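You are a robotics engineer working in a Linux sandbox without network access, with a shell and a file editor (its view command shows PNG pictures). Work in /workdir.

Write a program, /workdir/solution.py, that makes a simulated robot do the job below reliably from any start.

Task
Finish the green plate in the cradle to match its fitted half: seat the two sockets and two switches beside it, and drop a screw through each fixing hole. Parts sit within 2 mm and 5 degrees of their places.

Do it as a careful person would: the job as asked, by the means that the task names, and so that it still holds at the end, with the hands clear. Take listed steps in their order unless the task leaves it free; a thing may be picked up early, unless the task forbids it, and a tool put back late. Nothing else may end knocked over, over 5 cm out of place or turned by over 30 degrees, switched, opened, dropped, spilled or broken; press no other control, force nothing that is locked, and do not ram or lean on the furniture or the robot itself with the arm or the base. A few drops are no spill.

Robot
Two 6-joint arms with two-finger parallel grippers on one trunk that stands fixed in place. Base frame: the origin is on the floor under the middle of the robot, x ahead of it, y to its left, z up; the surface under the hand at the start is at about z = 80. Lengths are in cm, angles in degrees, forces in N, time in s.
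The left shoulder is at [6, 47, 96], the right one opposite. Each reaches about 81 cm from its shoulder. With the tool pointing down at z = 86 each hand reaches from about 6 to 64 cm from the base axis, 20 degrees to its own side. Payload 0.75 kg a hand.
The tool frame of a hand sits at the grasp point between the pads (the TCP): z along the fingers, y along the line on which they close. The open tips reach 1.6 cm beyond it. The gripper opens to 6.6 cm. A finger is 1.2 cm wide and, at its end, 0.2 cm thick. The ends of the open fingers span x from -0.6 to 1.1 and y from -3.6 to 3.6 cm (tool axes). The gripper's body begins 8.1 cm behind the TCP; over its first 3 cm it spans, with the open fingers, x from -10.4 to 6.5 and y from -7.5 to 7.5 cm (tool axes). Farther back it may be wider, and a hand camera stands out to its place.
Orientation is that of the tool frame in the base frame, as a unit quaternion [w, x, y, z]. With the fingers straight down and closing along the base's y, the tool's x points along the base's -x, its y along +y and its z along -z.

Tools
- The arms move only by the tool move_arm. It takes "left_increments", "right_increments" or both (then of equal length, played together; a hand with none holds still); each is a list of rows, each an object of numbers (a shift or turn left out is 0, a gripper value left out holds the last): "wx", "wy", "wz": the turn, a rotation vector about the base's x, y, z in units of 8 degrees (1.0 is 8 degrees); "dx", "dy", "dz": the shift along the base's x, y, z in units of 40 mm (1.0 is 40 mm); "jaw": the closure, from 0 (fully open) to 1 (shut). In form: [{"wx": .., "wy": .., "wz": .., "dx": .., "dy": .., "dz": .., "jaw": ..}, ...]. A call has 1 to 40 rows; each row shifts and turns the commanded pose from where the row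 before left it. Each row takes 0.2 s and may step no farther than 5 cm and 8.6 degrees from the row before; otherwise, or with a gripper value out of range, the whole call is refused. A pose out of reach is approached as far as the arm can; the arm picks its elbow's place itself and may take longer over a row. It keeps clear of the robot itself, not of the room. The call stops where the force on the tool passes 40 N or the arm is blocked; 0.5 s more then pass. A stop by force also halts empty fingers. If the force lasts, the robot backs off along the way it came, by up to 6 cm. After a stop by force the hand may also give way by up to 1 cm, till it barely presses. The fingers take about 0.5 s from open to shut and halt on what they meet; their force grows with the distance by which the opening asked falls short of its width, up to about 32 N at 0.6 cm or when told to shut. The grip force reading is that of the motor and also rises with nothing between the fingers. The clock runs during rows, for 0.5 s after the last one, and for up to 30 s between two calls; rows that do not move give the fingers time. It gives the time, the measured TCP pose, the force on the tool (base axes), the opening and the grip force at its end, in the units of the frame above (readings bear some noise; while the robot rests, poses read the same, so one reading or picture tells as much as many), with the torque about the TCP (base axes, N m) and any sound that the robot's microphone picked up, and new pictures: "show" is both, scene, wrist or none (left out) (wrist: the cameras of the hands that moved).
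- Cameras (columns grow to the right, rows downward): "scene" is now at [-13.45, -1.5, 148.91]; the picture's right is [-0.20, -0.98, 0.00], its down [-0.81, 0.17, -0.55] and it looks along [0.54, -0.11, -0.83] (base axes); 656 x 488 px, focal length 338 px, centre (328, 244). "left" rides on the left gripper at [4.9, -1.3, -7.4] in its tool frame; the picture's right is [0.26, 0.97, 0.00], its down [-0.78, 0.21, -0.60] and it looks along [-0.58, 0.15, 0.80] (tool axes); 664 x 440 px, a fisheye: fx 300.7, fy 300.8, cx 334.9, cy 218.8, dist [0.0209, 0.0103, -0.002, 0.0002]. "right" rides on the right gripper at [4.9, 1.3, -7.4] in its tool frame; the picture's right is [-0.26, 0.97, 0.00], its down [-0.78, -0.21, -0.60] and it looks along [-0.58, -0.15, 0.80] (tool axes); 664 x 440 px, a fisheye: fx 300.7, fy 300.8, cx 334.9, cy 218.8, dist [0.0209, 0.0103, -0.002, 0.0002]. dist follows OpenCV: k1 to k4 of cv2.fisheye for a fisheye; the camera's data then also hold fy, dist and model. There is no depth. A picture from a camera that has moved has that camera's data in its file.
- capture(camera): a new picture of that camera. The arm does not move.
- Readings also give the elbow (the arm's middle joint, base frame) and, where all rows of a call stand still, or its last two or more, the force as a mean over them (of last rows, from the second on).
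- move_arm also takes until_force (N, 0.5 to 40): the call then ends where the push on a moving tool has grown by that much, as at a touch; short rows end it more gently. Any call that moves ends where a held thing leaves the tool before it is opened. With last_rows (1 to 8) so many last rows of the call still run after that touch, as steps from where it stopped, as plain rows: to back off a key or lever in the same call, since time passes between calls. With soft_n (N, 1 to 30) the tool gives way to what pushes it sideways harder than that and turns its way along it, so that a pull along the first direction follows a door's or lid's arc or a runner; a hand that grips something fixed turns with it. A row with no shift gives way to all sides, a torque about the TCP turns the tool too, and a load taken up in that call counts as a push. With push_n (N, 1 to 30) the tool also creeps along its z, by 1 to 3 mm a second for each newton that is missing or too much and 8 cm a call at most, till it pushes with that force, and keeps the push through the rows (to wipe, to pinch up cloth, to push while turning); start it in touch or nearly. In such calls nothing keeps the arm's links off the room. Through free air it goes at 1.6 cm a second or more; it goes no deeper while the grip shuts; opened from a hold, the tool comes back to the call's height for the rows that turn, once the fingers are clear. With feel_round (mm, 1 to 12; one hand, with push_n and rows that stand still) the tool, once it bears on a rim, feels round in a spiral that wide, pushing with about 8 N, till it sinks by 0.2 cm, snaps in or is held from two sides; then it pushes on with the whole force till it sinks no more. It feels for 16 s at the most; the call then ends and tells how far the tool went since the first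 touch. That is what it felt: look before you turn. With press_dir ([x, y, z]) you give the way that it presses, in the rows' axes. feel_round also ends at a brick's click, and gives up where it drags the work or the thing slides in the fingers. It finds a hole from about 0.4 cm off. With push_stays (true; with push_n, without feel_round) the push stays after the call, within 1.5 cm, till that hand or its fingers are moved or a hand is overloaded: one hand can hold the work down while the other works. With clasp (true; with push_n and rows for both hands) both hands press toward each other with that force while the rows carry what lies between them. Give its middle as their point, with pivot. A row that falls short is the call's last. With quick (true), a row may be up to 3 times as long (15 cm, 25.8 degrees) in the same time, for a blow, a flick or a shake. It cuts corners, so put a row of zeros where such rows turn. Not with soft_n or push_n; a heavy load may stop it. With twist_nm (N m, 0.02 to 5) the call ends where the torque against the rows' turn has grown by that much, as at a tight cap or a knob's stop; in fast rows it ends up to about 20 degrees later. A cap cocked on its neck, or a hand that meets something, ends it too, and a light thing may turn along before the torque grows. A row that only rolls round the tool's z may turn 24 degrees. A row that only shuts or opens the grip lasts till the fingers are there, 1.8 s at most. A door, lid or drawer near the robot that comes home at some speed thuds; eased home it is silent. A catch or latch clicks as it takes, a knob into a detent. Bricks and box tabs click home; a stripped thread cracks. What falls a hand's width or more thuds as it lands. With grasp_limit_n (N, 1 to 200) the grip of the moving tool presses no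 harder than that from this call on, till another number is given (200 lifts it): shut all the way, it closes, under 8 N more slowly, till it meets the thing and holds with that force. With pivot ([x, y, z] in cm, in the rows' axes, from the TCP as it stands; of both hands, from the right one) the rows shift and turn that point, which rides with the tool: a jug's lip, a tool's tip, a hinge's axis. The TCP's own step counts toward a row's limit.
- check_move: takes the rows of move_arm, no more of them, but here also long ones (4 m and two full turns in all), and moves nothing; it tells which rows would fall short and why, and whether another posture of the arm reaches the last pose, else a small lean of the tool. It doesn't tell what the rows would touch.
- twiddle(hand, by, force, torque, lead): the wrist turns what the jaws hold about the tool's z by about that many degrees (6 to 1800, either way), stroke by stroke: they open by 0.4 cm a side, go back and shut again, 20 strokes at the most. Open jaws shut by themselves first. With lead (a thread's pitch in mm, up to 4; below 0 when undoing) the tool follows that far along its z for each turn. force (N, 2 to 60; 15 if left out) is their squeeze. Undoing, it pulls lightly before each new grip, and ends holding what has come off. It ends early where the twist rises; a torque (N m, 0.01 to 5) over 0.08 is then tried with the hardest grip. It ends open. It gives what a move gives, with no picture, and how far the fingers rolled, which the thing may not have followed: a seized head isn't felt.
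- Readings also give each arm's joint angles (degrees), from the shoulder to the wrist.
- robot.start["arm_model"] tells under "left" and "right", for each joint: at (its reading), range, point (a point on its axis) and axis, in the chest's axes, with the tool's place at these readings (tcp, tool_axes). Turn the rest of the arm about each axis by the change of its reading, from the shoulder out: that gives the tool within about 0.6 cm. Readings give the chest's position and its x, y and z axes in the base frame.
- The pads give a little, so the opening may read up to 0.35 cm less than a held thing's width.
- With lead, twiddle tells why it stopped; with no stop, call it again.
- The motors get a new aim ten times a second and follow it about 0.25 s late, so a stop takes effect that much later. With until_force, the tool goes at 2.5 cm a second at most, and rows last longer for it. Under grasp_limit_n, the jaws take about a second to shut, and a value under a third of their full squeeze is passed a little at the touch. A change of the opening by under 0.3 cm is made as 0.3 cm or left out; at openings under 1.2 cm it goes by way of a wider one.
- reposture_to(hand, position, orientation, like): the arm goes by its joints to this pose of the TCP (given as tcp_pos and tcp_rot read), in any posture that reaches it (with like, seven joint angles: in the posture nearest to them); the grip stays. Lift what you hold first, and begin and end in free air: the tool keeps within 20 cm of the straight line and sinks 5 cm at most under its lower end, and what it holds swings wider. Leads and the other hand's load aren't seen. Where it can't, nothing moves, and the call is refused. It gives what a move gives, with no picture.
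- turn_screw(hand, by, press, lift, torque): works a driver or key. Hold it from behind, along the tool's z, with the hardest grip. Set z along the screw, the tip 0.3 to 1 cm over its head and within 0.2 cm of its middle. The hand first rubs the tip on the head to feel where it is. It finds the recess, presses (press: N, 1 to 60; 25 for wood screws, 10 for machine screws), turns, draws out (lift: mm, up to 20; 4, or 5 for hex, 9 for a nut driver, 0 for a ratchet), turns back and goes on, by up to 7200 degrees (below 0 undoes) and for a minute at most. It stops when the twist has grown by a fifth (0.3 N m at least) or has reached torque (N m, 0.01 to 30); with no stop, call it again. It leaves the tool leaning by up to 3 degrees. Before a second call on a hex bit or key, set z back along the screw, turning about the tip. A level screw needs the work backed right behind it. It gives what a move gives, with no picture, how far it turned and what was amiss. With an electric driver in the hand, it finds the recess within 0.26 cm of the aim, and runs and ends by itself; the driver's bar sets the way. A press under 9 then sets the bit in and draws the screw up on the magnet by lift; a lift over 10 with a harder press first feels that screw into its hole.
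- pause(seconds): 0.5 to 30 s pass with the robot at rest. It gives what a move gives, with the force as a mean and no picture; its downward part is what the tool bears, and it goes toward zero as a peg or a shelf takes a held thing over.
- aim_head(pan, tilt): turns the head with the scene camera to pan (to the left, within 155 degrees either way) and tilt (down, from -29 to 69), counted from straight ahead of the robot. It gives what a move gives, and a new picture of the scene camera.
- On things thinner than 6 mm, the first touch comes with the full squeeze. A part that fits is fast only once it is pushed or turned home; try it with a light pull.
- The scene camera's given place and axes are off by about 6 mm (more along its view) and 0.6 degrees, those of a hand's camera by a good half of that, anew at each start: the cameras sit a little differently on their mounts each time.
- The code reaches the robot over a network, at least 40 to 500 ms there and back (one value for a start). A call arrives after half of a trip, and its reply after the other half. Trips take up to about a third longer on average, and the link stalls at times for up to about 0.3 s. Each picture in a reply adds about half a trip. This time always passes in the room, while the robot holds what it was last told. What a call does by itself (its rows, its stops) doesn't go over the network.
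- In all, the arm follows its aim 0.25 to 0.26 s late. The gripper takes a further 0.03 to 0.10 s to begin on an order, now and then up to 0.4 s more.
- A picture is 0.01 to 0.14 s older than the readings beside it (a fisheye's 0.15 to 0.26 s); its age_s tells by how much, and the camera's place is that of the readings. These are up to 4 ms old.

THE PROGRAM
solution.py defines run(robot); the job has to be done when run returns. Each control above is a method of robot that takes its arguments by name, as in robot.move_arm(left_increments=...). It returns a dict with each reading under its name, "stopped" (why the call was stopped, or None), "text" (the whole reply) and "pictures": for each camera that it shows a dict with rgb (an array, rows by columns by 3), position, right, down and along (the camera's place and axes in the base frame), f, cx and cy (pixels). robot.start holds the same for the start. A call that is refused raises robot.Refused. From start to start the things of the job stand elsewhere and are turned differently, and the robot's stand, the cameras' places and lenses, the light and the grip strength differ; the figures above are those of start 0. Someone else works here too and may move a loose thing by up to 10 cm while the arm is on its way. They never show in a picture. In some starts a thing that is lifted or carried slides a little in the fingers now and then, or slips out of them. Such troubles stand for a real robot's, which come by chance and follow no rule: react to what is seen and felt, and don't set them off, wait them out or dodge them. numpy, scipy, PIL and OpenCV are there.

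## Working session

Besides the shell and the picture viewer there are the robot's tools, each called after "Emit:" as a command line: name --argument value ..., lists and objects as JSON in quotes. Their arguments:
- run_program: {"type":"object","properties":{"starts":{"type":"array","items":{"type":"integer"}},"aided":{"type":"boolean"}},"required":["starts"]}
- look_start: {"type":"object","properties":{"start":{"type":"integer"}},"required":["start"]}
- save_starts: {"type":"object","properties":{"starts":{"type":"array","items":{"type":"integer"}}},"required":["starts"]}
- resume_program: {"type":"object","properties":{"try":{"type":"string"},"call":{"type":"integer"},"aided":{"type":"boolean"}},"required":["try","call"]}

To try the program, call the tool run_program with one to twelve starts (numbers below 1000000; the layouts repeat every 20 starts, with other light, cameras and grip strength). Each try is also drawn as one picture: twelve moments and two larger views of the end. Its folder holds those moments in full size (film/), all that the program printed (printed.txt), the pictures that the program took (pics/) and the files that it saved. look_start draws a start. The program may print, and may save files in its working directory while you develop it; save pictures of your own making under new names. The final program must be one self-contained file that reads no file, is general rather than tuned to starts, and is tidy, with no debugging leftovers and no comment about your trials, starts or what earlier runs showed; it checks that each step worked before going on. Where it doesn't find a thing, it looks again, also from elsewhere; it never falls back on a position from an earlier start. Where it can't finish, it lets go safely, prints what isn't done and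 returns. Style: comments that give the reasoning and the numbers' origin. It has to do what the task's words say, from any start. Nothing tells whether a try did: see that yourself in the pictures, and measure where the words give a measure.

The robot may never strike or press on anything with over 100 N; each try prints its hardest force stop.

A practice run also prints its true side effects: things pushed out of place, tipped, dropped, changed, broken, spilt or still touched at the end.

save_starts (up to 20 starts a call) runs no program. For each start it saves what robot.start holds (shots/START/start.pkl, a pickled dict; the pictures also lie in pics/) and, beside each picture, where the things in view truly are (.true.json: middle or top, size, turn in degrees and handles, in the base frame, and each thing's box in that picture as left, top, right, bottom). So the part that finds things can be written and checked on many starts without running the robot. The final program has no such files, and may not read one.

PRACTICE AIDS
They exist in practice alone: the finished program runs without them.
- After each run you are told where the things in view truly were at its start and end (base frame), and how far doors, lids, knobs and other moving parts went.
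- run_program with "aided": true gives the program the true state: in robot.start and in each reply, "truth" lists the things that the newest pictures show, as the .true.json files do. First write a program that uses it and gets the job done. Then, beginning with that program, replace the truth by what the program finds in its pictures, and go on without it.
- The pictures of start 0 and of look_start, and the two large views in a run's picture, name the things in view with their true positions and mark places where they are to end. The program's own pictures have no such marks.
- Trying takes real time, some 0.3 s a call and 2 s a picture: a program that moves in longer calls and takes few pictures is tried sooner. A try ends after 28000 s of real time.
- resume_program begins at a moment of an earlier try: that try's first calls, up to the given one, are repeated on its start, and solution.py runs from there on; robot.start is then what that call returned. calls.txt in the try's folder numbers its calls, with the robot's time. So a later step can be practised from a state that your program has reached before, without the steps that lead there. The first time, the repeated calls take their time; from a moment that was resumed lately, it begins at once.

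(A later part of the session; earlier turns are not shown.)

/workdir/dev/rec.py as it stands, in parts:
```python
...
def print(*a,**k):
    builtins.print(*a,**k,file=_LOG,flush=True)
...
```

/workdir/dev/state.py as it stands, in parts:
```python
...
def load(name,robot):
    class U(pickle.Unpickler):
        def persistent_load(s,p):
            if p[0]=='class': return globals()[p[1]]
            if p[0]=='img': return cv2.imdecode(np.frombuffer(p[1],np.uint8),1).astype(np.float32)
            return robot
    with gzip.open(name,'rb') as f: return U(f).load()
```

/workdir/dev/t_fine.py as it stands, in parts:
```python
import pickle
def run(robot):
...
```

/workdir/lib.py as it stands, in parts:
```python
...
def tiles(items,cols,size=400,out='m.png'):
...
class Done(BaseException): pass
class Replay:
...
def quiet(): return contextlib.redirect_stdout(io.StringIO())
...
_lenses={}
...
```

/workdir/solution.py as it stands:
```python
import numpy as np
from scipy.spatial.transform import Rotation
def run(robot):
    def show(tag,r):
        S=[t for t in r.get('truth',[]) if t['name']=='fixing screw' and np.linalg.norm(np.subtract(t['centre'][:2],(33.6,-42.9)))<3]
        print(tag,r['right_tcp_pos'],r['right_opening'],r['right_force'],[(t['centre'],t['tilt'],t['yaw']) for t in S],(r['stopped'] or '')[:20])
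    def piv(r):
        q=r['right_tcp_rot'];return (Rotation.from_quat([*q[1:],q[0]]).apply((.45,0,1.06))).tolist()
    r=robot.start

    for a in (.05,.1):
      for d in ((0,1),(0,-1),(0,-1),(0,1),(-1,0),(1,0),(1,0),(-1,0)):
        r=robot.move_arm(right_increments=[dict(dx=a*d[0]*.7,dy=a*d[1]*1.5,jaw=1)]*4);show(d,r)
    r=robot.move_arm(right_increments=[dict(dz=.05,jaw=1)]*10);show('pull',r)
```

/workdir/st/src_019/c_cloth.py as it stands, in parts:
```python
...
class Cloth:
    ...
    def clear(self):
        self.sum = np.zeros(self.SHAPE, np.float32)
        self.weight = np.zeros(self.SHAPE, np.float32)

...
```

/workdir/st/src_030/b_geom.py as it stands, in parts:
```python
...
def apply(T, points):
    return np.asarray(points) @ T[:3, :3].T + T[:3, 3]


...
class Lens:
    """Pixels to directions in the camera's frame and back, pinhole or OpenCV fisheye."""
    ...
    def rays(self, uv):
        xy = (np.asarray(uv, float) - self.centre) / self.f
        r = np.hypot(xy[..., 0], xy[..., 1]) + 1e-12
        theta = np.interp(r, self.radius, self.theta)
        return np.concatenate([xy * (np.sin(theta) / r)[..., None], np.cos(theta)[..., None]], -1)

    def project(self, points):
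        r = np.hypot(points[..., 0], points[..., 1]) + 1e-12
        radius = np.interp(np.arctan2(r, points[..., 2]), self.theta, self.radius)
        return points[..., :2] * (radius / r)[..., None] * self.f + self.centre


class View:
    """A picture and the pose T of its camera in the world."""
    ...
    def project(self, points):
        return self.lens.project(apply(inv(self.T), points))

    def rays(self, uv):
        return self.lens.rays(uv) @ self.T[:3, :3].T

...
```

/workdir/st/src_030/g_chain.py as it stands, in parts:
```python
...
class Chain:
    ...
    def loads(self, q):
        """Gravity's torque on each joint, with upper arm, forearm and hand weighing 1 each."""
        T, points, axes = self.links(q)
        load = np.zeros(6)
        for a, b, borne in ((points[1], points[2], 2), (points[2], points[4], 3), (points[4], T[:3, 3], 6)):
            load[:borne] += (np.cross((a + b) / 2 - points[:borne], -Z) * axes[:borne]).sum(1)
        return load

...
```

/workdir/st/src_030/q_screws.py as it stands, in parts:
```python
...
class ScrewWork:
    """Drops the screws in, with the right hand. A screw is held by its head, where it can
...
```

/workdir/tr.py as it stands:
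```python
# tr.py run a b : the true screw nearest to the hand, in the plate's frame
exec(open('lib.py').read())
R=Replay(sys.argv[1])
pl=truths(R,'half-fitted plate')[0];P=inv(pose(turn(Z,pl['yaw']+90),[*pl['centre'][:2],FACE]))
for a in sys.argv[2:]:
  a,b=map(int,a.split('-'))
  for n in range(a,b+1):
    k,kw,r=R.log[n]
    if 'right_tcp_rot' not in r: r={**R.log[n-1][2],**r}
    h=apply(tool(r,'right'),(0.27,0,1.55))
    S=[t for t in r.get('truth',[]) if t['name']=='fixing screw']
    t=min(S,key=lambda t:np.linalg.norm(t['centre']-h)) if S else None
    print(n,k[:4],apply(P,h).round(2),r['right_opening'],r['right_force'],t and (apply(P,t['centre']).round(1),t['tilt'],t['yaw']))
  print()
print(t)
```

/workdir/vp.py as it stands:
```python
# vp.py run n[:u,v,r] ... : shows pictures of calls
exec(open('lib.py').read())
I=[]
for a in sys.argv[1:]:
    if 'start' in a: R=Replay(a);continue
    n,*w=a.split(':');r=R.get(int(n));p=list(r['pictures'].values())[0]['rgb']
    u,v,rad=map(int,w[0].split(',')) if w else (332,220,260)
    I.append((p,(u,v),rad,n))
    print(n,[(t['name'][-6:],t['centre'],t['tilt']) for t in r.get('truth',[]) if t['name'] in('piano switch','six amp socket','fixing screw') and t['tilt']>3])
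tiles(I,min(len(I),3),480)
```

```bash
cd /workdir && python3 tr.py 030_start154 431-450 | cut -c1-110; python3 tr.py 030_start134 390-417 | cut -c1-110; awk '/===== 376/,/===== 428/' runs/030_start134/log.txt | grep -v "   on" | tail -32 | head -24; grep -B8 "held 5[4567]" runs/030_start107/log.txt | grep "grasp\|gripped\|straighten\|held"
```

```text
431 move [ -6.54 -30.56  -2.9 ] 0.44 [-2.6, -1.6, 5.0] (array([ -7. , -31.1,  -3. ]), 83, 66.0)
432 move [ -6.57 -30.61  -0.95] 0.44 [1.5, -0.9, -1.1] (array([ -7.1, -31.1,  -1.1]), 84, 67.0)
433 move [ -2.63 -33.47   0.73] 0.44 [1.4, 0.0, -2.0] (array([ -2.7, -34.3,   1.1]), 46, -72.0)
434 capt [ -2.63 -33.47   0.73] 0.44 [1.4, 0.0, -2.0] (array([ -2.7, -34.3,   1.1]), 46, -72.0)
435 move [ -3.03 -33.08  -2.25] 0.44 [-4.5, -3.0, -1.6] (array([ -3. , -33.9,  -1.8]), 48, -73.0)
436 move [ -2.38 -31.87  -0.61] 0.44 [3.2, 2.0, -1.0] (array([ -2.5, -31.8,  -0.6]), 90, -3.0)
437 move [ -2.72 -32.96   1.73] 0.44 [-1.4, 0.2, -2.5] (array([ -2.9, -32.9,   1.8]), 90, -3.0)
438 move [-1.61 -2.84  4.52] 0.44 [-1.6, -1.4, -2.3] (array([-1.6, -4.2,  4.2]), 72, 80.0)
439 capt [-1.61 -2.84  4.52] 0.44 [-1.6, -1.4, -2.3] (array([-1.6, -4.2,  4.2]), 72, 80.0)
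440 move [-1.26 -1.61  3.18] 0.44 [-4.7, -4.7, -1.8] (array([-1.2, -3.1,  2.8]), 73, 79.0)
441 capt [-1.26 -1.61  3.18] 0.44 [-4.7, -4.7, -1.8] (array([-1.2, -3.1,  2.8]), 73, 79.0)
442 move [  1.55 -25.62   2.03] 0.44 [-1.2, -0.4, -0.6] (array([  1.1, -26.2,   1.9]), 83, 57.0)
443 capt [  1.55 -25.62   2.03] 0.44 [-1.2, -0.4, -0.6] (array([  1.1, -26.2,   1.9]), 83, 57.0)
444 move [  1.16 -25.85  -1.2 ] 0.44 [-2.2, -0.3, -0.6] (array([  0.7, -26.5,  -1.3]), 83, 59.0)
445 move [ -0.07 -26.09  -1.33] 0.44 [-2.6, 0.6, -2.3] (array([ -0.6, -26.5,  -1.2]), 91, 91.0)
446 move [  0.99 -26.24   1.21] 0.44 [-5.6, -1.7, -2.5] (array([  0.5, -26.7,   1.2]), 90, 90.0)
447 move [-1.77 -3.26  3.87] 0.44 [-0.2, -2.6, -1.5] (array([-1.8, -4.7,  3.5]), 73, 79.0)
448 capt [-1.77 -3.26  3.87] 0.44 [-0.2, -2.6, -1.5] (array([-1.8, -4.7,  3.5]), 73, 79.0)
449 move [-1.25 -1.67  3.  ] 0.44 [0.7, -1.2, -0.2] (array([-1.2, -3.1,  2.6]), 73, 79.0)
450 capt [-1.25 -1.67  3.  ] 0.44 [0.7, -1.2, -0.2] (array([-1.1, -3. ,  2.7]), 72, 79.0)

{'name': 'fixing screw', 'centre': [41.7, -13.0, 86.0], 'size': [0.6, 0.6, 1.8], 'yaw': 79.0, 'tilt': 72, 'foo
390 move [ -6.35 -30.41  -0.84] 0.43 [5.6, 1.0, -2.8] (array([ -7., -31.,  -1.]), 84, 76.0)
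391 move [ -2.7  -33.42   1.02] 0.43 [3.1, 2.5, -1.5] (array([ -2.8, -34. ,   1.2]), 47, -69.0)
392 capt [ -2.7  -33.42   1.02] 0.43 [3.1, 2.5, -1.5] (array([ -2.8, -34. ,   1.2]), 47, -69.0)
393 move [ -2.93 -32.74  -2.15] 0.43 [0.8, 1.2, -3.2] (array([ -3. , -33.4,  -1.9]), 49, -67.0)
394 move [ -2.79 -31.99  -0.81] 0.43 [1.3, 0.5, -2.0] (array([ -3. , -31.7,  -0.8]), 90, 0.0)
395 move [ -2.74 -33.05   1.61] 0.43 [1.9, 1.1, -2.3] (array([ -3. , -32.7,   1.7]), 90, -1.0)
396 move [ -1.64 -12.12   4.2 ] 0.43 [-1.7, -0.2, -2.6] (array([ -1.9, -13.5,   3.7]), 71, 76.0)
397 capt [ -1.64 -12.12   4.2 ] 0.43 [-1.7, -0.2, -2.6] (array([ -1.9, -13.5,   3.7]), 71, 76.0)
398 move [ -1.11 -10.79   3.26] 0.43 [-4.7, -3.0, -2.2] (array([ -1.4, -12.2,   2.8]), 72, 79.0)
399 capt [ -1.11 -10.79   3.26] 0.43 [-4.7, -3.0, -2.2] (array([ -1.4, -12.2,   2.8]), 72, 79.0)
400 move [ -2.53 -33.1    1.01] 0.43 [4.4, 2.7, -3.3] (array([ -2.6, -33.7,   1.2]), 40, -70.0)
401 capt [ -2.53 -33.1    1.01] 0.43 [4.4, 2.7, -3.3] (array([ -2.6, -33.7,   1.2]), 40, -70.0)
402 move [ -2.78 -32.82  -2.31] 0.43 [1.1, 1.8, -3.3] (array([ -2.8, -33.5,  -2. ]), 41, -69.0)
403 move [ -2.86 -31.88  -0.8 ] 0.43 [0.5, 1.0, -1.1] (array([ -3. , -31.6,  -0.8]), 88, -5.0)
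404 move [ -2.89 -32.94   1.7 ] 0.43 [2.9, 0.4, -1.9] (array([ -3.1, -32.6,   1.8]), 89, -4.0)
405 move [ -1.83 -12.22   4.24] 0.43 [-1.5, -1.5, -2.1] (array([ -2.1, -13.5,   3.6]), 68, 71.0)
406 capt [ -1.83 -12.22   4.24] 0.43 [-1.5, -1.5, -2.1] (array([ -2. , -13.5,   3.6]), 68, 71.0)
407 move [ -1.03 -10.7    3.32] 0.43 [3.1, 2.4, -0.5] (array([ -1.2, -12.1,   2.7]), 68, 73.0)
408 capt [ -1.03 -10.7    3.32] 0.43 [3.1, 2.4, -0.5] (array([ -1.2, -12.1,   2.7]), 68, 73.0)
409 move [ -2.54 -33.16   1.21] 0.43 [1.6, 0.6, -0.1] (array([ -2.7, -33.8,   1.2]), 44, -69.0)
410 capt [ -2.54 -33.16   1.21] 0.43 [1.6, 0.6, -0.1] (array([ -2.7, -33.8,   1.2]), 44, -69.0)
411 move [ -2.83 -32.72  -2.23] 0.43 [2.0, 1.9, -2.3] (array([ -2.9, -33.4,  -2.1]), 44, -69.0)
412 move [ -2.81 -32.29  -0.7 ] 0.43 [0.8, -1.1, 0.9] (array([ -3. , -32.5,  -1.4]), 23, -74.0)
413 move [ -2.85 -33.15   1.66] 0.43 [-0.1, -0.6, -2.0] (array([ -3. , -33.3,   0.9]), 23, -74.0)
414 move [ -1.76 -12.23   4.21] 0.43 [-0.8, 0.8, -0.6] (array([ -1.4, -13.1,   3.1]), 5, 50.0)
415 capt [ -1.76 -12.23   4.21] 0.43 [-0.8, 0.8, -0.6] (array([ -1.4, -13.1,   3.1]), 5, 50.0)
416 move [ -1.13 -10.94   3.28] 0.43 [-4.3, -1.4, -2.7] (array([ -0.8, -11.9,   2.2]), 5, 51.0)
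417 capt [ -1.13 -10.94   3.28] 0.43 [-4.3, -1.4, -2.7] (array([ -0.8, -11.9,   2.2]), 5, 51.0)

{'name': 'fixing screw', 'centre': [42.0, -21.9, 85.5], 'size': [0.6, 0.6, 1.8], 'yaw': 51.0, 'tilt': 5, 'foot
   look 384 right True 105 0.99 [-0.01  0.04  0.01]
  seen 0.76 [0.15 0.07 0.  ]
   settle 0 [-0.03  0.04 -0.01] -0.7
   settle 0 [-0.04  0.16 -0.01] -2.6
   settle 1 [0.04 0.06 0.05] -1.0
  gripped 0.43 [-0.22 -0.03 -0.07]
  straighten from 95 tilt 45 at [-0.  -6.8  0.2] 13
   look 392 right True 69 0.97 [ 0.   -0.15  0.01]
   settle 0 [ 0.08  0.01 -0.17] -3.2
   look 397 right True 64 1.0 [-0.03  0.13 -0.01]
   look 399 right True 58 0.97 [0.   0.01 0.01]
  held 399 [-0.25  0.   -0.08] slant 101.0 lean 0.0 score 427 tip moved [ 1.06  0.   -1.93]
  straighten from 101 tilt 51 at [-0.  -6.8  0.2] 13
   look 401 right True 56 0.93 [ 0.04 -0.14 -0.02]
   settle 0 [ 0.05  0.19 -0.11] -3.3
   look 406 right True 64 1.0 [-0.04  0.14 -0.01]
   look 408 right True 59 0.98 [ 0.02 -0.02  0.01]
  held 408 [-0.22  0.   -0.07] slant 94.0 lean 0.0 score 437 tip moved [ 1.14  0.   -1.7 ]
  straighten from 94 tilt 44 at [-0.  -6.8  0.2] 14
   look 410 right True 71 0.96 [ 0.02 -0.1   0.01]
   settle 0 [ 0.17  0.11 -0.12] -2.3
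   look 415 right True 65 1.0 [-0.01  0.1   0.01]
   look 417 right True 58 1.0 [-0.01 -0.01 -0.02]
  held 417 [-0.22  0.   -0.07] slant 22.0 lean 1.5 score 341 tip moved [ 0.06  0.04 -0.02]
  gripped 0.43 [ 0.19  0.06 -0.28]
  straighten from -85 tilt 35 at [-0.  -6.9  0.1] 12
  held 544 [ 0.06  0.   -0.34] slant -62.0 lean 0.0 score 249 tip moved [-2.21  0.   -0.86]
  straighten from -62 tilt 32 at [-0.  -6.6  0.4] 24
  held 554 [ 0.09  0.   -0.33] slant -62.0 lean 0.0 score 263 tip moved [-2.06  0.   -0.79]
  straighten from -62 tilt 32 at [-0.  -6.6  0.4] 24
  held 564 [ 0.19  0.   -0.27] slant -33.0 lean -2.0 score 161 tip moved [-1.41 -0.06 -0.12]
  straighten from -33 tilt 3 at [-0.  -6.3  0.5] 24
  held 573 [ 0.21  0.   -0.26] slant 11.0 lean 1.5 score 271 tip moved [-0.23  0.04  0.08]
```

```bash
cd /workdir && cat > hl.py <<'E'
exec(open('lib.py').read())
def held_views(o):
    V={}
    for k,p in o['pics'].items():
        p={**p,'rgb':cv2.imdecode(p['rgb'],1)};l=o['looks'][k]
        if o['d'] not in _lenses: _lenses.clear();_lenses[o['d']]=Lens(p)
        v=View(p,_lenses[o['d']]);v.T=l['T'];v.opening=l['opening'];v.mount=l['mount'];v.plate=l['plate'];V[k-o['n']]=v
    return V
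def held_set(pat='*'): return [o for f in sorted(glob.glob(f'st/hd_{pat}.pkl')) for o in pickle.load(open(f,'rb'))]
E
cat > t.py <<'E'
exec(open('hl.py').read())
I=[]
for o in held_set():
    if (o['d'][9:],o['n']) in [('144',243),('144',293),('144',341),('144',384),('144',558),('154',320),('154',441),('107',231),('134',277),('136',293),('138',357),('158',240)]:
        V=held_views(o);c=V[0].lens.project(apply(inv(V[0].mount),(0.2,0,.4)))
        for k in (-2,0,2): I.append((V[k].rgb,c,42,f"{o['d'][9:]} {o['n']+k}"))
tiles(I,9,200)
E
python3 t.py
```

```text
(no output)
```

View /workdir/m.png

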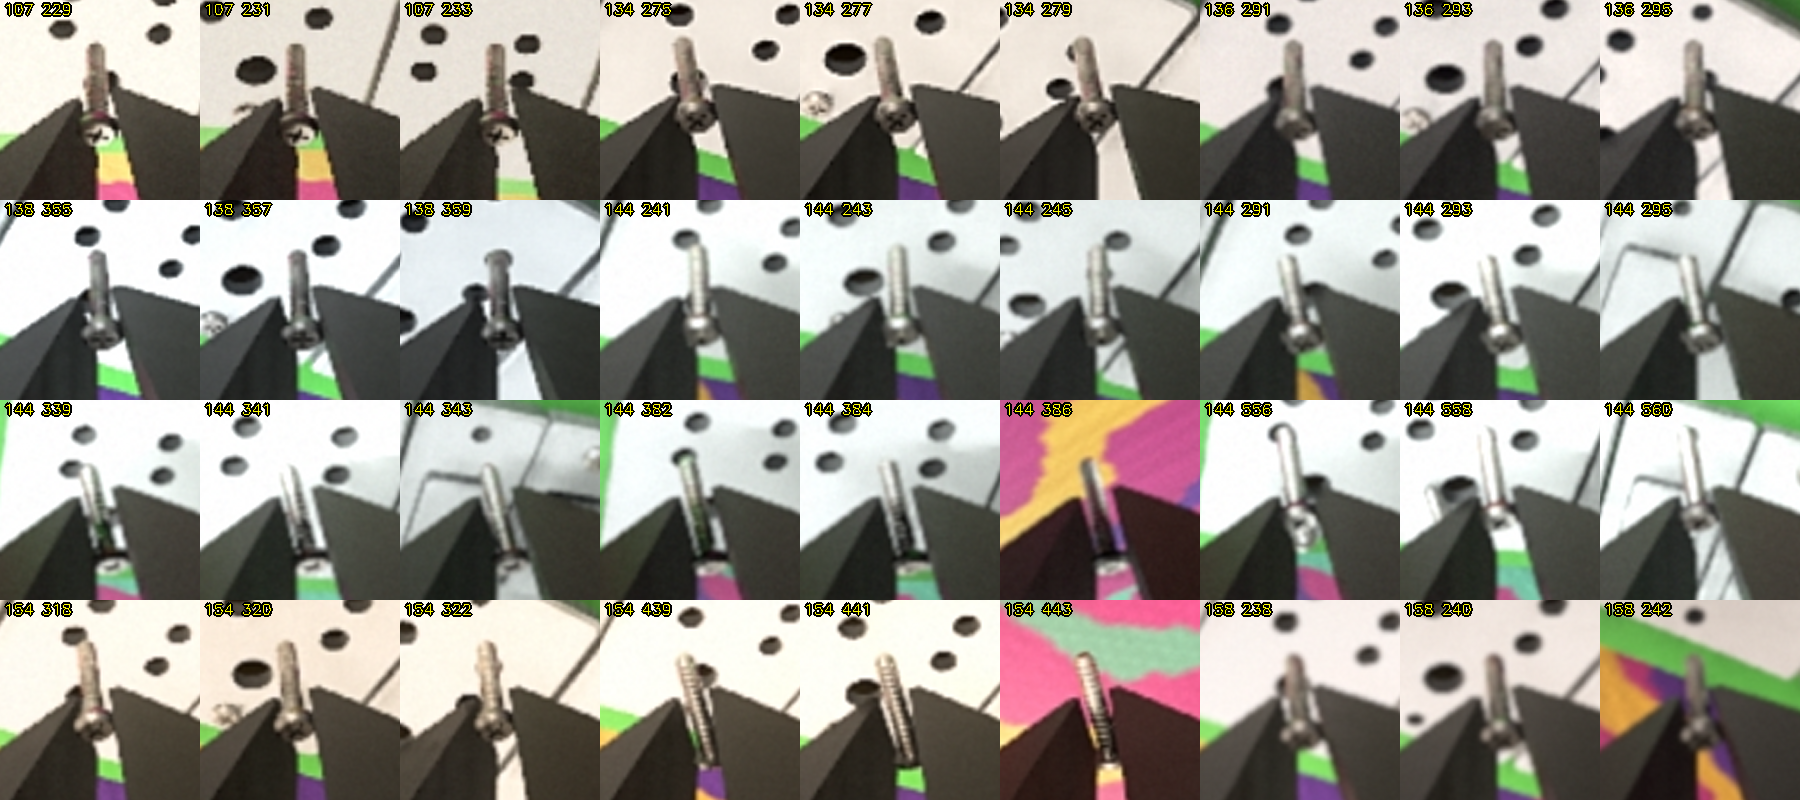

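```bash
cd /workdir && rm -f st/s2?.pkl st/s3?.pkl st/hold2*.pkl && cat > dev/state.py <<'E'
import pickle,gzip
_MINE='Lens View Cloth Chain Lag Arm Workplace Part PartWork Screw ScrewWork Job Trouble'.split()
class _P(pickle.Pickler):
    def persistent_id(s,o):
        if isinstance(o,type) and o.__name__ in _MINE: return ('class',o.__name__)
        if isinstance(o,type) and o.__name__=='Refused': return ('refused',None)
        if type(o).__name__ in ('Recorder','Replay'): return ('robot',None)
        if type(o).__name__=='Lens': return ('lens',pickle.dumps({k:v for k,v in o.__dict__.items() if k not in ('pixels','all_rays')}),o.pixels.shape[:2])
        if isinstance(o,np.ndarray) and o.dtype==np.float32 and o.ndim==3 and o.shape[2]==3 and o.shape[0]>400: return ('img',cv2.imencode('.png',o.astype(np.uint8))[1].tobytes())
def dump(o,name):
    with gzip.open(name,'wb',1) as f: _P(f).dump(o)
def load(name,robot):
    lenses={}
    class U(pickle.Unpickler):
        def persistent_load(s,p):
            if p[0]=='class': return globals()[p[1]]
            if p[0]=='refused': return robot.Refused
            if p[0]=='lens':
                if p[1] not in lenses:
                    l=lenses[p[1]]=object.__new__(Lens);l.__dict__.update(pickle.loads(p[1]))
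                    l.pixels=np.dstack(np.meshgrid(np.arange(p[2][1]),np.arange(p[2][0]))).astype(float);l.all_rays=l.rays(l.pixels)
                return lenses[p[1]]
            if p[0]=='img': return cv2.imdecode(np.frombuffer(p[1],np.uint8),1).astype(np.float32)
            return robot
    with gzip.open(name,'rb') as f: return U(f).load()
E
cat > ck.py <<'E'
# ck.py run n... : replays a run with its own code and dumps the job at these checkpoints
exec(open('lib.py').read())
d=sys.argv[1];want=[int(a) for a in sys.argv[2:]]
src=open(f'runs/{d}/solution.py').read();src=src[:src.index('import pickle')]
exec(src);exec(open('dev/state.py').read())
say=lambda *a:None
def checkpoint(job):
    if R.n in want: dump(job,f'st/ck_{d}_{R.n}.pkl');print('dumped',R.n,file=sys.stderr)
    if R.n>=max(want): raise Done()
R=Replay(d)
try:
    with quiet(): run(R)
except Done as e: print('end',R.n,e)
E
cat > dev/t_res.py <<'E'
def resumed(robot):
    global J
    tcp=np.array(robot.start['right_tcp_pos'])
    name=[k for k,v in CKS.items() if np.abs(tcp-v).max()<.06][0]
    J=load(f'/workdir/st/ck_{name}.pkl',robot)
    for k,v in ScrewWork(J.place).__dict__.items(): J.screws.__dict__.setdefault(k,v)
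    return name
E
(python3 ck.py 030_start138 308 & python3 ck.py 030_start144 206 416; wait; python3 ck.py 030_start134 335 455 & python3 ck.py 030_start154 381 554 649; wait) 2>&1; grep "=====.* 0 " runs/030_start158/log.txt | head -12 | tr '\n' ' '; grep -B4 "Trying again: the right" runs/030_start158/log.txt | grep -v settle | head; ls -la st/ck*
```

```text
dumped 206
dumped 416
end 416 
dumped 308
end 308 
dumped 335
dumped 381
dumped 455
end 455 
dumped 554
dumped 649
end 649 
===== 0 4 8 ===== 191 0 8 ===== 206 0 8 ===== 275 0 7 ===== 297 0 6 ===== 328 0 5 ===== 358 0 4 ===== 385 0 3 ===== 395 0 3 ===== 436 0 2 ===== 476 0 1 ===== 516 0 1   gripped 0.44 [ 0.21 -0.03 -0.6 ]
Trying again: the right arm stopped in row 7 (right hand): the held thing left the tool.
--
  gripped 0.41 [ 0.11 -0.06 -0.54]
Trying again: the right arm stopped in row 8 (right hand): the held thing left the tool.
--
  gripped 0.44 [ 0.08 -0.   -0.58]
Trying again: the right arm stopped in row 7 (right hand): the held thing left the tool.
--
  seen 0.79 [0. 0. 0.]
-rw-r--r-- 1 agent agent 8728437 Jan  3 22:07 st/ck_030_start134_335.pkl
-rw-r--r-- 1 agent agent 8777256 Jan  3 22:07 st/ck_030_start134_455.pkl
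-rw-r--r-- 1 agent agent 8320125 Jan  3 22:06 st/ck_030_start138_308.pkl
-rw-r--r-- 1 agent agent 8421193 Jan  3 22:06 st/ck_030_start144_206.pkl
-rw-r--r-- 1 agent agent 8482443 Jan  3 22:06 st/ck_030_start144_416.pkl
-rw-r--r-- 1 agent agent 8762380 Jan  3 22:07 st/ck_030_start154_381.pkl
-rw-r--r-- 1 agent agent 8828322 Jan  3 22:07 st/ck_030_start154_554.pkl
-rw-r--r-- 1 agent agent 9364800 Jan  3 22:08 st/ck_030_start154_649.pkl
```

```bash
cd /workdir && cat > gs.py <<'E'
import glob,re,sys
rows=[]
for f in sorted(glob.glob('runs/%s/log.txt'%sys.argv[1])):
    for blk in open(f).read().split('=====')[1:]:
        g=re.findall(r'grasp \[.*?\] (True|False) cost (\d+) (\(.*?\)) axis (\[.*?\]) room (\S+)',blk)
        if not g: continue
        gr=re.findall(r'gripped (\S+) (\[.*?\])',blk);seen=re.findall(r'seen (\S+) ',blk)
        rows.append((g[0][0],int(g[0][1]),f[5:-8].replace('_start','/'),g[0][2][1:-1],g[0][4],seen[:1],[a for a,b in gr],gr and re.sub(' +',' ',gr[0][1]),'str',blk.count('straighten from'),'peck',blk.count('peck'),re.findall('Trying again: (.{20})',blk)))
n=0
for r in sorted(rows):
    if r[1]>55 or r[9]>int(r[0]=='True') or r[11]>2 or len(r[6])>1 or (r[12] and r[5] and float(r[5][0])>.45): print(*r)
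    else: n+=1
print(n,'plain')
E
python3 gs.py '0[23][012]_*' | tr -d "'[]" | cut -c1-150
```

```text
False 0 022/88 1.6, True 1.88 0.77 0.44  0.14 -0.02 -0.48 str 0 peck 3 
False 0 022/93 1.6, True 4.75 0.72 0.44  0.09 0.04 -0.48 str 0 peck 3 
False 0 030/136 1.6, True 1.29 0.79 0.44  0.2 0.13 -0.54 str 0 peck 3 
False 1 030/138 1.6, True 6.88 0.78 0.44  0.18 -0.02 -0.49 str 0 peck 0 the right arm stoppe
False 1 030/138 1.6, True 7.8 0.77 0.44  0.16 -0.04 -0.5  str 0 peck 0 the right arm stoppe
False 1 030/138 1.6, True 8.18 0.77 0.42 -0.01 -0.03 -0.49 str 0 peck 0 the right arm stoppe
False 1 030/138 1.6, True 8.18 0.77 0.44  0.16 -0.01 -0.48 str 0 peck 0 the right arm stoppe
False 1 030/158 1.6, True 3.32 0.81 0.44  0.16 0.06 -0.55 str 0 peck 6 
False 1 030/158 1.6, True 7.02 0.83 0.44  0.21 -0.03 -0.6  str 0 peck 0 the right arm stoppe
False 1 030/158 1.6, True 7.83 0.82 0.41  0.11 -0.06 -0.54 str 0 peck 0 the right arm stoppe
False 1 030/158 1.6, True 8.13 0.81 0.44  0.08 -0. -0.58 str 0 peck 0 the right arm stoppe
False 1 030/158 1.6, True 8.18 0.79 0.44  0.25 -0. -0.52 str 0 peck 0 the right arm stoppe
False 2 021/61 1.6, True 1.85 0.88 0.42  0.15 0.06 -0.48 str 0 peck 3 
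False 2 022/93 1.6, True 1.42 0.83 0.44  0.15 0.03 -0.45 str 0 peck 3 
False 4 021/77 1.6, True 1.84 0.8 0.42  0.13 0.02 -0.52 str 0 peck 5 
False 10 022/92 1.6, True 0.67 0.6 0.42  0.17 -0.11 -0.53 str 0 peck 4 
False 45 021/61 1.6, True 6.34 0.67 0.42  0.05 0.02 -0.56 str 1 peck 1 
False 45 021/77 1.6, True 4.52 0.85 0.42 -0.07 -0.08 -0.62 str 1 peck 1 
False 45 022/86 1.6, True 6.39 0.65 0.44  0.14 -0.04 -0.56 str 1 peck 1 
False 45 022/99 1.6, True 4.03 0.84 0.42  0.04 -0.09 -0.52 str 1 peck 1 
False 58 030/134 1.6, True 0.38 0.59 0.43  0.4 0.03 -0.53 str 0 peck 1 
False 63 030/154 1.6, True 0.34 0.48 0.42  0.3 0.02 -0.47 str 0 peck 3 
False 66 021/67 1.6, True 0.32 0.51 0.45  0.38 0.05 -0.62 str 0 peck 1 
False 70 030/107 1.6, True 0.29 0.48 0.43  0.34 -0.07 -0.54 str 0 peck 2 
False 99 021/61 1.6, True 0.05 0.74 0.42  0.19 -0.16 -0.22 str 1 peck 1 
False 99 021/64 1.6, True 0.04 0.36   str 0 peck 0 the right arm stoppe
False 99 021/64 1.6, True 0.04 0.36   str 0 peck 0 the right arm stoppe
False 99 021/64 1.6, True 0.04 0.39 0.44 -0.19 -0. -0.55 str 2 peck 3 
False 114 030/144 1.6, True 0.27 0.57 0.44 -0.4 -0.1 -0.27 str 2 peck 6 a screw does not go 
True 20 022/85 1.6, True 7.53 0.83 0.45  0.16 -0.04 -0.24 str 2 peck 1 
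True 20 022/86 1.6, True 1.57 0.84 0.44  0.22 0.01 -0.23 str 4 peck 5 
True 20 022/92 1.6, True 0.66 0.82 0.44 -0.01 -0.02 -0.13 str 2 peck 1 
True 32 021/69 1.6, True 4.91 0.59 0.46  0.23 -0.04 -0.22 str 2 peck 2 
True 32 022/88 1.6, True 1.16 0.7 0.44  0.26 0. -0.23 str 4 peck 1 
True 32 030/107 1.6, True 4.22 0.54 0.43  0.19 0.06 -0.28 str 4 peck 1 
True 33 021/67 1.6, True 0.6 0.84 0.45 0.23 0.17 0.01 str 2 peck 1 
True 36 030/144 1.6, True 0.57 0.78 0.44  0.13 -0.02 -0.2  str 1 peck 1 the screw is not in 
True 59 022/88 1.6, True 0.69 0.3 0.0  0.12 -0.02 0.03 str 0 peck 0 the fingers missed a
True 62 022/85 1.6, True 1.79 0.32 0.0 -0.27 -0.13 -0.08 str 0 peck 0 
True 62 022/85 1.6, True 1.94 0.32 0.0 -0.27 -0.07 -0.1  str 0 peck 0 the fingers missed a
True 62 022/85 1.6, True 1.94 0.33 0.0 -0.24 -0.05 -0.09 str 0 peck 0 the fingers missed a
True 62 022/85 1.6, True 1.96 0.3 0.0 -0.3 -0.05 -0.09 str 0 peck 0 the fingers missed a
True 62 030/144 1.6, True 1.81 0.28 0.0 -0.21 -0.03 -0.03 str 0 peck 0 the fingers missed a
True 62 030/144 1.6, True 1.84 0.3 0.0 -0.2 -0.04 -0.06 str 0 peck 0 the fingers missed a
True 62 030/144 1.6, True 1.84 0.31 0.0 -0.18 -0.22 -0.07 str 0 peck 0 the fingers missed a
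True 62 030/144 1.6, True 1.85 0.31 0.0 -0.21 -0.18 -0.05 str 0 peck 0 the fingers missed a
True 65 021/64 1.6, True 1.22 0.79 0.44  0.06 -0.03 0.13 str 1 peck 0 the right arm stoppe
True 65 022/88 1.6, True 1.17 0.28 0.0  0.03 -0.12 0.05 str 0 peck 0 the fingers missed a
True 66 030/144 1.6, True 1.78 0.75 0.44 -0.11 -0.15 0.09 str 1 peck 1 
True 67 021/61 1.25, True 0.49 0.84 0.44 -0.24 -0.26 -0.03 str 1 peck 1 
True 73 022/88 1.25, True 0.62 0.29 0.0 0.17 0.01 0.01 str 0 peck 0 the fingers missed a
True 101 030/134 1.6, True 0.29 0.76 0.43 -0.22 -0.03 -0.07 str 3 peck 1 
True 104 030/154 1.6, True 0.28 0.69 0.44 -0.22 0.11 -0.07 str 6 peck 0 a screw does not go 
True 117 022/85 1.25, True 0.4 0.3 0.0 0.08 0.02 0.12 str 0 peck 0 the fingers missed a
True 117 022/85 1.25, True 0.4 0.3 0.0 0.13 0. 0.13 str 0 peck 0 the fingers missed a
True 137 022/88 1.6, True 0.22 0.3 0.0  0.42 0.11 -0.19 str 0 peck 0 the fingers missed a
True 144 021/69 1.0, False 0.79 0.73 0.16  1.32 -0.12 0.14 str 0 peck 0 
True 145 030/154 1.25, True 0.28 0.73 0.17, 0.0 -0.25 -0.47 0.08 str 0 peck 0 the fingers missed a
True 146 030/134 1.25, True 0.27 0.83 0.14, 0.0 -0.35 -0.52 0.03 str 0 peck 0 the fingers missed a
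True 152 021/67 1.0, False 0.66 0.58   str 0 peck 0 the right arm stoppe
True 152 030/107 1.0, False 0.64 0.53 0.0  1.55 -0.12 0.29 str 0 peck 0 
True 152 030/107 1.0, False 0.66 0.7 0.0  1.57 -0.02 0.25 str 0 peck 0 
True 152 030/107 1.0, False 0.67 0.44 0.14  1.57 -0.05 0.11 str 0 peck 0 
True 213 022/91 2.6, False 0.39 0.63 1.72  0.46 0.65 -0.24 str 0 peck 0 
True 215 022/88 1.6, True 0.15 0.29 0.0 -0.03 -0.11 0.29 str 0 peck 0 the fingers missed a
True 240 030/154 2.6, False 0.34 0.66   str 0 peck 0 the right arm stoppe
True 247 030/154 2.6, False 0.29 0.65 1.68  0.4 -0.66 -0.03 str 0 peck 0 
True 256 022/88 1.6, True 0.06 0.3 0.0 -0.24 0.01 0.32 str 0 peck 0 the fingers missed a
172 plain
```

```bash
cd /workdir && python3 tr.py 030_start154 563-571 636-643 | cut -c1-110;  awk '/===== 4[3-9][0-9] 0/,/===== 5[3-9]/' runs/030_start107/log.txt | grep -v look | head -30;  python3 vp.py 030_start154 562:330,170,110 647:330,110,60 649:330,110,60 >/dev/null
```

```text
563 capt [ -7.2  -27.22   0.82] 3.0 [2.9, 0.0, -1.1] (array([ -6.8, -27.9,  -3.1]), 85, 141.0)
564 move [ -7.24 -26.86  -0.68] 2.6 [2.8, 0.2, 0.6] (array([ -6.8, -27.9,  -3.1]), 85, 141.0)
565 move [ -7.25 -26.57  -0.67] 2.6 [2.4, 0.8, 1.4] (array([ -6.8, -27.9,  -3.1]), 85, 141.0)
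566 move [ -7.54 -26.64  -2.72] 2.6 [-3.5, -1.1, -1.5] (array([ -6.8, -27.9,  -3.1]), 85, 141.0)
567 move [ -7.36 -26.57  -2.68] 2.6 [0.6, 0.0, -0.2] (array([ -6.8, -27.9,  -3.1]), 85, 141.0)
568 move [ -7.38 -26.56  -2.98] 2.6 [-2.4, -0.9, 1.5] (array([ -6.8, -27.9,  -3.1]), 85, 141.0)
569 move [ -7.32 -26.46  -2.95] 1.68 [-0.1, 0.9, 0.8] (array([ -6.7, -27.7,  -3.1]), 83, 142.0)
570 move [ -7.35 -26.64  -0.97] 1.6 [-2.4, -1.0, -2.1] (array([ -6.8, -27.8,  -3.1]), 85, 144.0)
571 move [ -6.46 -38.98  -0.94] 1.6 [1.5, 0.9, -0.9] (array([ -6.8, -27.8,  -3.1]), 85, 144.0)

636 capt [ -7.17 -27.15   0.76] 3.0 [2.1, 0.4, -0.2] (array([ -6.8, -27.8,  -3.1]), 85, 144.0)
637 move [ -7.08 -26.7   -0.68] 2.6 [5.8, 1.8, -1.9] (array([ -6.8, -27.8,  -3.1]), 85, 144.0)
638 move [ -7.13 -26.74  -0.63] 2.6 [6.1, 1.7, -0.1] (array([ -6.8, -27.8,  -3.1]), 85, 144.0)
639 move [ -7.33 -26.75  -0.81] 2.6 [0.6, 0.5, -0.9] (array([ -6.8, -27.8,  -3.1]), 85, 144.0)
640 move [ -7.46 -26.65  -2.63] 2.6 [0.6, 0.4, -1.0] (array([ -6.8, -27.8,  -3.1]), 85, 144.0)
641 move [ -7.49 -26.72  -2.97] 2.54 [-3.1, -2.2, 6.2] (array([ -6.8, -27.8,  -3.1]), 85, 144.0)
642 move [ -7.39 -26.62  -2.91] 1.6 [-2.0, -1.2, 1.3] (array([ -6.8, -27.9,  -3.1]), 84, 147.0)
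643 move [ -7.02 -26.73   2.  ] 1.55 [-3.0, -2.1, -2.0] (array([ -6.4, -27.9,  -3.1]), 85, 158.0)

{'name': 'fixing screw', 'centre': [36.4, -37.9, 80.2], 'size': [0.6, 0.6, 1.8], 'yaw': 158.0, 'tilt': 85, 'fo
===== 433 0 1
inspect 439 [(0.7, 1, [37.6, -45.4, 80.3])]
grasp [ 37.56 -45.38  80.28] True cost 152 (1.0, False) axis [-1.    0.   -0.09] room 0.66
  seen 0.7 [0. 0. 0.]
   settle 0 [-0.05  0.03 -0.12] -0.6
   settle 0 [-0.14 -0.02 -0.04] -0.8
   settle 1 [ 0.1   0.11 -0.05] 0.4
  gripped 0.0 [ 1.57 -0.02  0.25]
===== 452 0 1
inspect 458 []
inspect 464 []
inspect 470 []
screws [(0.68, 1, [37.6, -45.4, 80.3]), (0.37, 1, [35.6, -29.1, 80.3]), (0.31, 1, [35.6, -31.4, 80.3])]
inspect 504 [(0.73, 1, [37.5, -45.4, 80.3])]
grasp [ 37.54 -45.36  80.28] True cost 152 (1.0, False) axis [-1.    0.   -0.09] room 0.67
  seen 0.44 [-0.03 -0.03  0.  ]
   settle 0 [ 0.01  0.07 -0.13] -2.0
   settle 0 [-0.14  0.03 -0.05] -1.1
   settle 1 [-0.17 -0.15  0.05] -1.5
   settle 2 [ 0.07  0.17 -0.07] -2.1
   settle 3 [ 0.1   0.07 -0.05] -2.0
  gripped 0.14 [ 1.57 -0.05  0.11]
===== 519 0 1
inspect 525 [(0.74, 1, [47.6, -53.9, 80.3])]
grasp [ 47.57 -53.85  80.28] True cost 32 (1.6, True) axis [-1.    0.    0.09] room 4.22
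  seen 0.54 [-0.01 -0.04  0.  ]
   settle 0 [ 0.1  -0.01  0.23] -1.3
   settle 1 [-0.04 -0.01  0.07] -1.1
   settle 0 [0.2  0.05 0.09] -0.8
   settle 1 [-0.06 -0.01 -0.06] -0.2Traceback (most recent call last):
  File "/workdir/vp.py", line 6, in <module>
    n,*w=a.split(':');r=R.get(int(n));p=list(r['pictures'].values())[0]['rgb']
                                        ~~~~~~~~~~~~~~~~~~~~~~~~~~~~^^^
IndexError: list index out of range
```

```bash
cd /workdir && awk '/===== 206 0/,/===== 275/' runs/030_start158/log.txt | grep -v "settle" | head -40; python3 tr.py 030_start158 224-234 242-250 258-270| cut -c1-110;  python3 tr.py 030_start107 441-447| cut -c1-110
```

```text
===== 206 0 8
   look 208 right True 102 0.98 [-0.01  0.    0.01]
   look 210 right True 140 0.97 [-0.03 -0.01 -0.01]
   look 212 right True 120 0.99 [-0.05  0.06  0.01]
inspect 212 [(0.64, 0, [33.3, -43.0, 82.4])]
grasp [ 39.4 -52.   81.7] False cost 1 (1.6, True) axis [0.34 0.   0.94] room 3.32
   look 214 right True 93 0.89 [ 0.05 -0.06 -0.01]
  seen 0.81 [ 0.04 -0.04  0.  ]
  gripped 0.44 [ 0.16  0.06 -0.55]
   look 220 right True 36 1.0 [ 0.02 -0.01 -0.  ]
   look 222 right True 37 0.97 [-0.02  0.02 -0.02]
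  held 222 [ 0.16  0.   -0.55] slant 18.3 lean 0.0 score 360 tip moved [-0.06  0.    0.02]
   look 224 right True 32 0.94 [ 0.01 -0.05  0.01]
  hole [ 0.01 -0.05  0.  ] 0.99
  peck 229 [ 0.22  0.21 -0.04]
    on [ 0.2   0.14 -0.03]
  peck 234 [ 0.12  0.1  -0.04]
    on [ 0.23  0.09 -0.02]
   look 238 right True 39 0.98 [0.   0.04 0.01]
   look 240 right True 37 0.97 [ 0.01 -0.01  0.01]
  held 240 [ 0.16  0.   -0.55] slant 15.3 lean 1.5 score 350 tip moved [-0.09  0.04  0.03]
   look 242 right True 34 1.0 [-0.02 -0.02 -0.  ]
  hole [ 0.01 -0.04  0.  ] 0.99
  peck 247 [0.18 0.17 0.02]
  peck 251 [0.21 0.14 0.01]
   look 254 right True 43 0.98 [ 0.02  0.03 -0.01]
   look 256 right True 40 0.95 [-0.02  0.   -0.01]
  held 256 [ 0.16  0.   -0.55] slant 15.3 lean 1.5 score 349 tip moved [0. 0. 0.]
   look 258 right True 29 1.0 [ 0.01 -0.   -0.  ]
  hole [ 0.01 -0.05  0.  ] 0.99
  peck 263 [ 0.16  0.19 -0.02]
  peck 269 [ 0.11  0.11 -0.29]
    on [-0.02  0.14 -0.61]
    on [ 0.06  0.14 -0.9 ]
   look 275 right True 37 1.0 [-0.02 -0.01  0.01]
  state -2.33 2.3 dot -0.14 width 0.52
===== 275 0 7
224 capt [ 2.63 -2.23  2.68] 0.44 [-3.5, -2.0, -0.7] (array([ 2.3, -2.3,  2.2]), 2, -97.0)
225 move [ 2.82 -2.2   1.9 ] 0.44 [2.2, 2.5, 0.1] (array([ 2.4, -2.2,  1.4]), 1, -97.0)
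226 move [ 2.66 -2.16  1.91] 0.44 [-2.1, -0.3, -1.2] (array([ 2.3, -2.2,  1.4]), 1, -97.0)
227 move [ 2.62 -2.34  1.65] 0.44 [-0.7, -0.7, -2.3] (array([ 2.3, -2.4,  1.2]), 2, -97.0)
228 move [ 2.74 -2.26  1.7 ] 0.44 [1.5, 0.9, -1.7] (array([ 2.4, -2.3,  1.2]), 2, -97.0)
229 move [ 2.95 -2.09  1.42] 0.44 [4.6, 4.6, 1.1] (array([ 2.5, -2.1,  0.9]), 1, -97.0)
230 move [ 2.92 -2.16  1.43] 0.44 [2.7, 1.5, 3.8] (array([ 2.5, -2.1,  0.9]), 2, -96.0)
231 move [ 2.9  -2.13  2.15] 0.44 [-0.4, -0.6, -1.8] (array([ 2.5, -2.1,  1.7]), 2, -96.0)
232 move [ 2.75 -2.15  1.67] 0.44 [1.2, 2.0, -1.3] (array([ 2.4, -2.2,  1.2]), 2, -96.0)
233 move [ 2.64 -2.25  1.79] 0.44 [1.2, 1.3, -2.4] (array([ 2.3, -2.3,  1.2]), 1, -96.0)
234 move [ 2.84 -2.2   1.42] 0.44 [3.7, 3.7, 0.0] (array([ 2.5, -2.2,  0.9]), 2, -96.0)

242 capt [ 2.53 -2.32  2.63] 0.44 [-2.0, -1.1, -2.1] (array([ 2.3, -2.4,  2.2]), 2, -96.0)
243 move [ 2.72 -2.2   1.79] 0.44 [1.3, 1.4, -1.6] (array([ 2.4, -2.3,  1.2]), 2, -96.0)
244 move [ 2.51 -2.39  1.59] 0.44 [-1.4, -0.8, -3.4] (array([ 2.2, -2.5,  1.1]), 2, -96.0)
245 move [ 2.77 -2.14  1.89] 0.44 [0.2, 1.4, -1.6] (array([ 2.5, -2.2,  1.4]), 1, -96.0)
246 move [ 2.68 -2.21  1.8 ] 0.44 [0.7, 1.0, -0.7] (array([ 2.4, -2.3,  1.2]), 2, -96.0)
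247 move [ 2.8  -2.1   1.41] 0.44 [2.6, 1.8, -0.8] (array([ 2.5, -2.1,  1. ]), 1, -96.0)
248 move [ 2.85 -2.01  2.26] 0.44 [0.8, -0.2, -1.4] (array([ 2.6, -2.1,  1.8]), 1, -96.0)
249 move [ 2.4  -2.36  1.73] 0.44 [-4.2, -3.6, -2.0] (array([ 2.2, -2.4,  1.2]), 2, -96.0)
250 move [ 2.63 -2.18  1.76] 0.44 [-0.2, 1.3, -1.6] (array([ 2.4, -2.2,  1.2]), 2, -96.0)

258 capt [ 2.38 -2.33  2.61] 0.44 [-1.8, -0.7, -2.0] (array([ 2.1, -2.4,  2.1]), 2, -96.0)
259 move [ 2.63 -2.19  1.87] 0.44 [-1.4, -0.6, -1.5] (array([ 2.4, -2.3,  1.4]), 2, -96.0)
260 move [ 2.66 -2.16  1.87] 0.44 [-0.1, 1.1, -2.0] (array([ 2.4, -2.2,  1.4]), 2, -96.0)
261 move [ 2.56 -2.37  1.71] 0.44 [0.1, -0.4, -0.2] (array([ 2.3, -2.4,  1.2]), 2, -96.0)
262 move [ 2.58 -2.28  1.84] 0.44 [0.4, 1.2, -0.1] (array([ 2.3, -2.3,  1.4]), 2, -96.0)
263 move [ 2.77 -2.13  1.4 ] 0.44 [3.7, 3.2, -0.3] (array([ 2.5, -2.1,  0.9]), 1, -96.0)
264 move [ 2.74 -2.09  2.17] 0.44 [-0.7, -0.8, -0.6] (array([ 2.5, -2.2,  1.7]), 1, -96.0)
265 move [ 2.64 -2.36  1.75] 0.44 [-0.3, -0.3, -1.4] (array([ 2.4, -2.4,  1.2]), 2, -96.0)
266 move [ 2.7  -2.23  1.79] 0.44 [-0.6, -0.9, -2.2] (array([ 2.4, -2.3,  1.2]), 2, -96.0)
267 move [ 2.7  -2.31  1.69] 0.44 [0.9, 0.4, -2.0] (array([ 2.4, -2.4,  1.2]), 2, -96.0)
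268 move [ 2.63 -2.37  1.69] 0.44 [0.9, 0.6, -1.8] (array([ 2.4, -2.4,  1.2]), 2, -96.0)
269 move [ 2.71 -2.19  1.12] 0.44 [4.0, 3.1, -0.5] (array([ 2.4, -2.2,  0.7]), 2, -96.0)
270 move [ 2.6  -2.16  0.8 ] 0.44 [-1.8, -1.5, -1.3] (array([ 2.3, -2.2,  0.4]), 2, -96.0)

{'name': 'fixing screw', 'centre': [40.1, -17.2, 83.7], 'size': [0.6, 0.6, 1.8], 'yaw': -96.0, 'tilt': 2, 'foo
441 capt [ -6.26 -16.94   0.84] 2.99 [3.1, -0.9, -1.4] (array([ -5.7, -15.9,  -3.1]), 84, -50.0)
442 move [ -6.31 -16.73  -0.78] 1.01 [1.1, -0.2, -0.6] (array([ -5.7, -15.9,  -3.1]), 84, -50.0)
443 move [ -6.41 -16.78  -2.75] 1.01 [-0.7, -1.0, -0.8] (array([ -5.7, -15.9,  -3.1]), 84, -50.0)
444 move [ -6.15 -16.74  -2.69] 1.01 [3.4, -0.2, 0.4] (array([ -5.7, -15.9,  -3.1]), 84, -50.0)
445 move [ -6.31 -16.69  -3.1 ] 1.01 [-1.7, -0.8, 0.0] (array([ -5.7, -15.9,  -3.1]), 84, -50.0)
446 move [ -6.27 -16.73  -2.93] 0.0 [-4.3, -0.7, 2.7] (array([ -5.7, -15.9,  -3.1]), 84, -49.0)
447 move [ -6.2  -16.61  -0.83] 0.0 [1.9, 0.6, -1.6] (array([ -5.7, -15.9,  -3.1]), 84, -49.0)

{'name': 'fixing screw', 'centre': [37.1, -45.9, 80.2], 'size': [0.6, 0.6, 1.8], 'yaw': -49.0, 'tilt': 84, 'fo
```

```bash
cd /workdir && cat > pk.py <<'E'
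import glob,re,sys,numpy as np
A=[]
for f in sorted(glob.glob('runs/%s/log.txt'%sys.argv[1])):
    P=np.array([m.split() for m in re.findall(r'peck \d+ \[(.*?)\]',open(f).read())],float)
    if len(P)<3: continue
    A.append(P[:,:2]);print(f[5:-8].replace('_start','/'),len(P),P[:,:2].mean(0).round(2),P[:,:2].std(0).round(2),end=' | ')
print()
for g in (0,.15,.3,.5):
    E=[]
    for P in A:
        d=np.zeros(2)
        for p in P: E.append(p-d);d+=g*(p-d)
    E=np.linalg.norm(E,axis=1);print(g,np.sqrt((E**2).mean()).round(3),(E>.15).mean().round(2))
E
python3 pk.py '0[23][012]_*'
```

```text
021/61 11 [0.02 0.02] [0.1  0.05] | 021/63 8 [0.09 0.08] [0.1  0.05] | 021/64 11 [0.02 0.02] [0.13 0.06] | 021/67 8 [0.03 0.04] [0.09 0.04] | 021/69 9 [0.08 0.06] [0.05 0.05] | 021/70 8 [-0.02  0.01] [0.07 0.05] | 021/77 13 [0.01 0.02] [0.07 0.09] | 022/85 8 [0.03 0.02] [0.03 0.06] | 022/86 12 [0.02 0.  ] [0.08 0.05] | 022/88 11 [0.05 0.04] [0.09 0.06] | 022/91 8 [0.06 0.02] [0.04 0.03] | 022/92 11 [0.04 0.03] [0.09 0.06] | 022/93 13 [0.01 0.  ] [0.09 0.1 ] | 022/95 8 [-0.05 -0.01] [0.04 0.05] | 022/99 8 [0.01 0.04] [0.11 0.05] | 030/107 10 [-0.03 -0.03] [0.06 0.08] | 030/134 8 [0.02 0.03] [0.07 0.08] | 030/136 11 [0.   0.01] [0.07 0.08] | 030/138 7 [ 0.02 -0.02] [0.05 0.05] | 030/144 15 [0.05 0.02] [0.07 0.05] | 030/154 9 [0.02 0.05] [0.07 0.07] | 030/156 9 [0.03 0.04] [0.06 0.06] | 030/158 12 [0.1  0.11] [0.08 0.06] | 
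0 0.117 0.17
0.15 0.114 0.16
0.3 0.117 0.17
0.5 0.124 0.2
```

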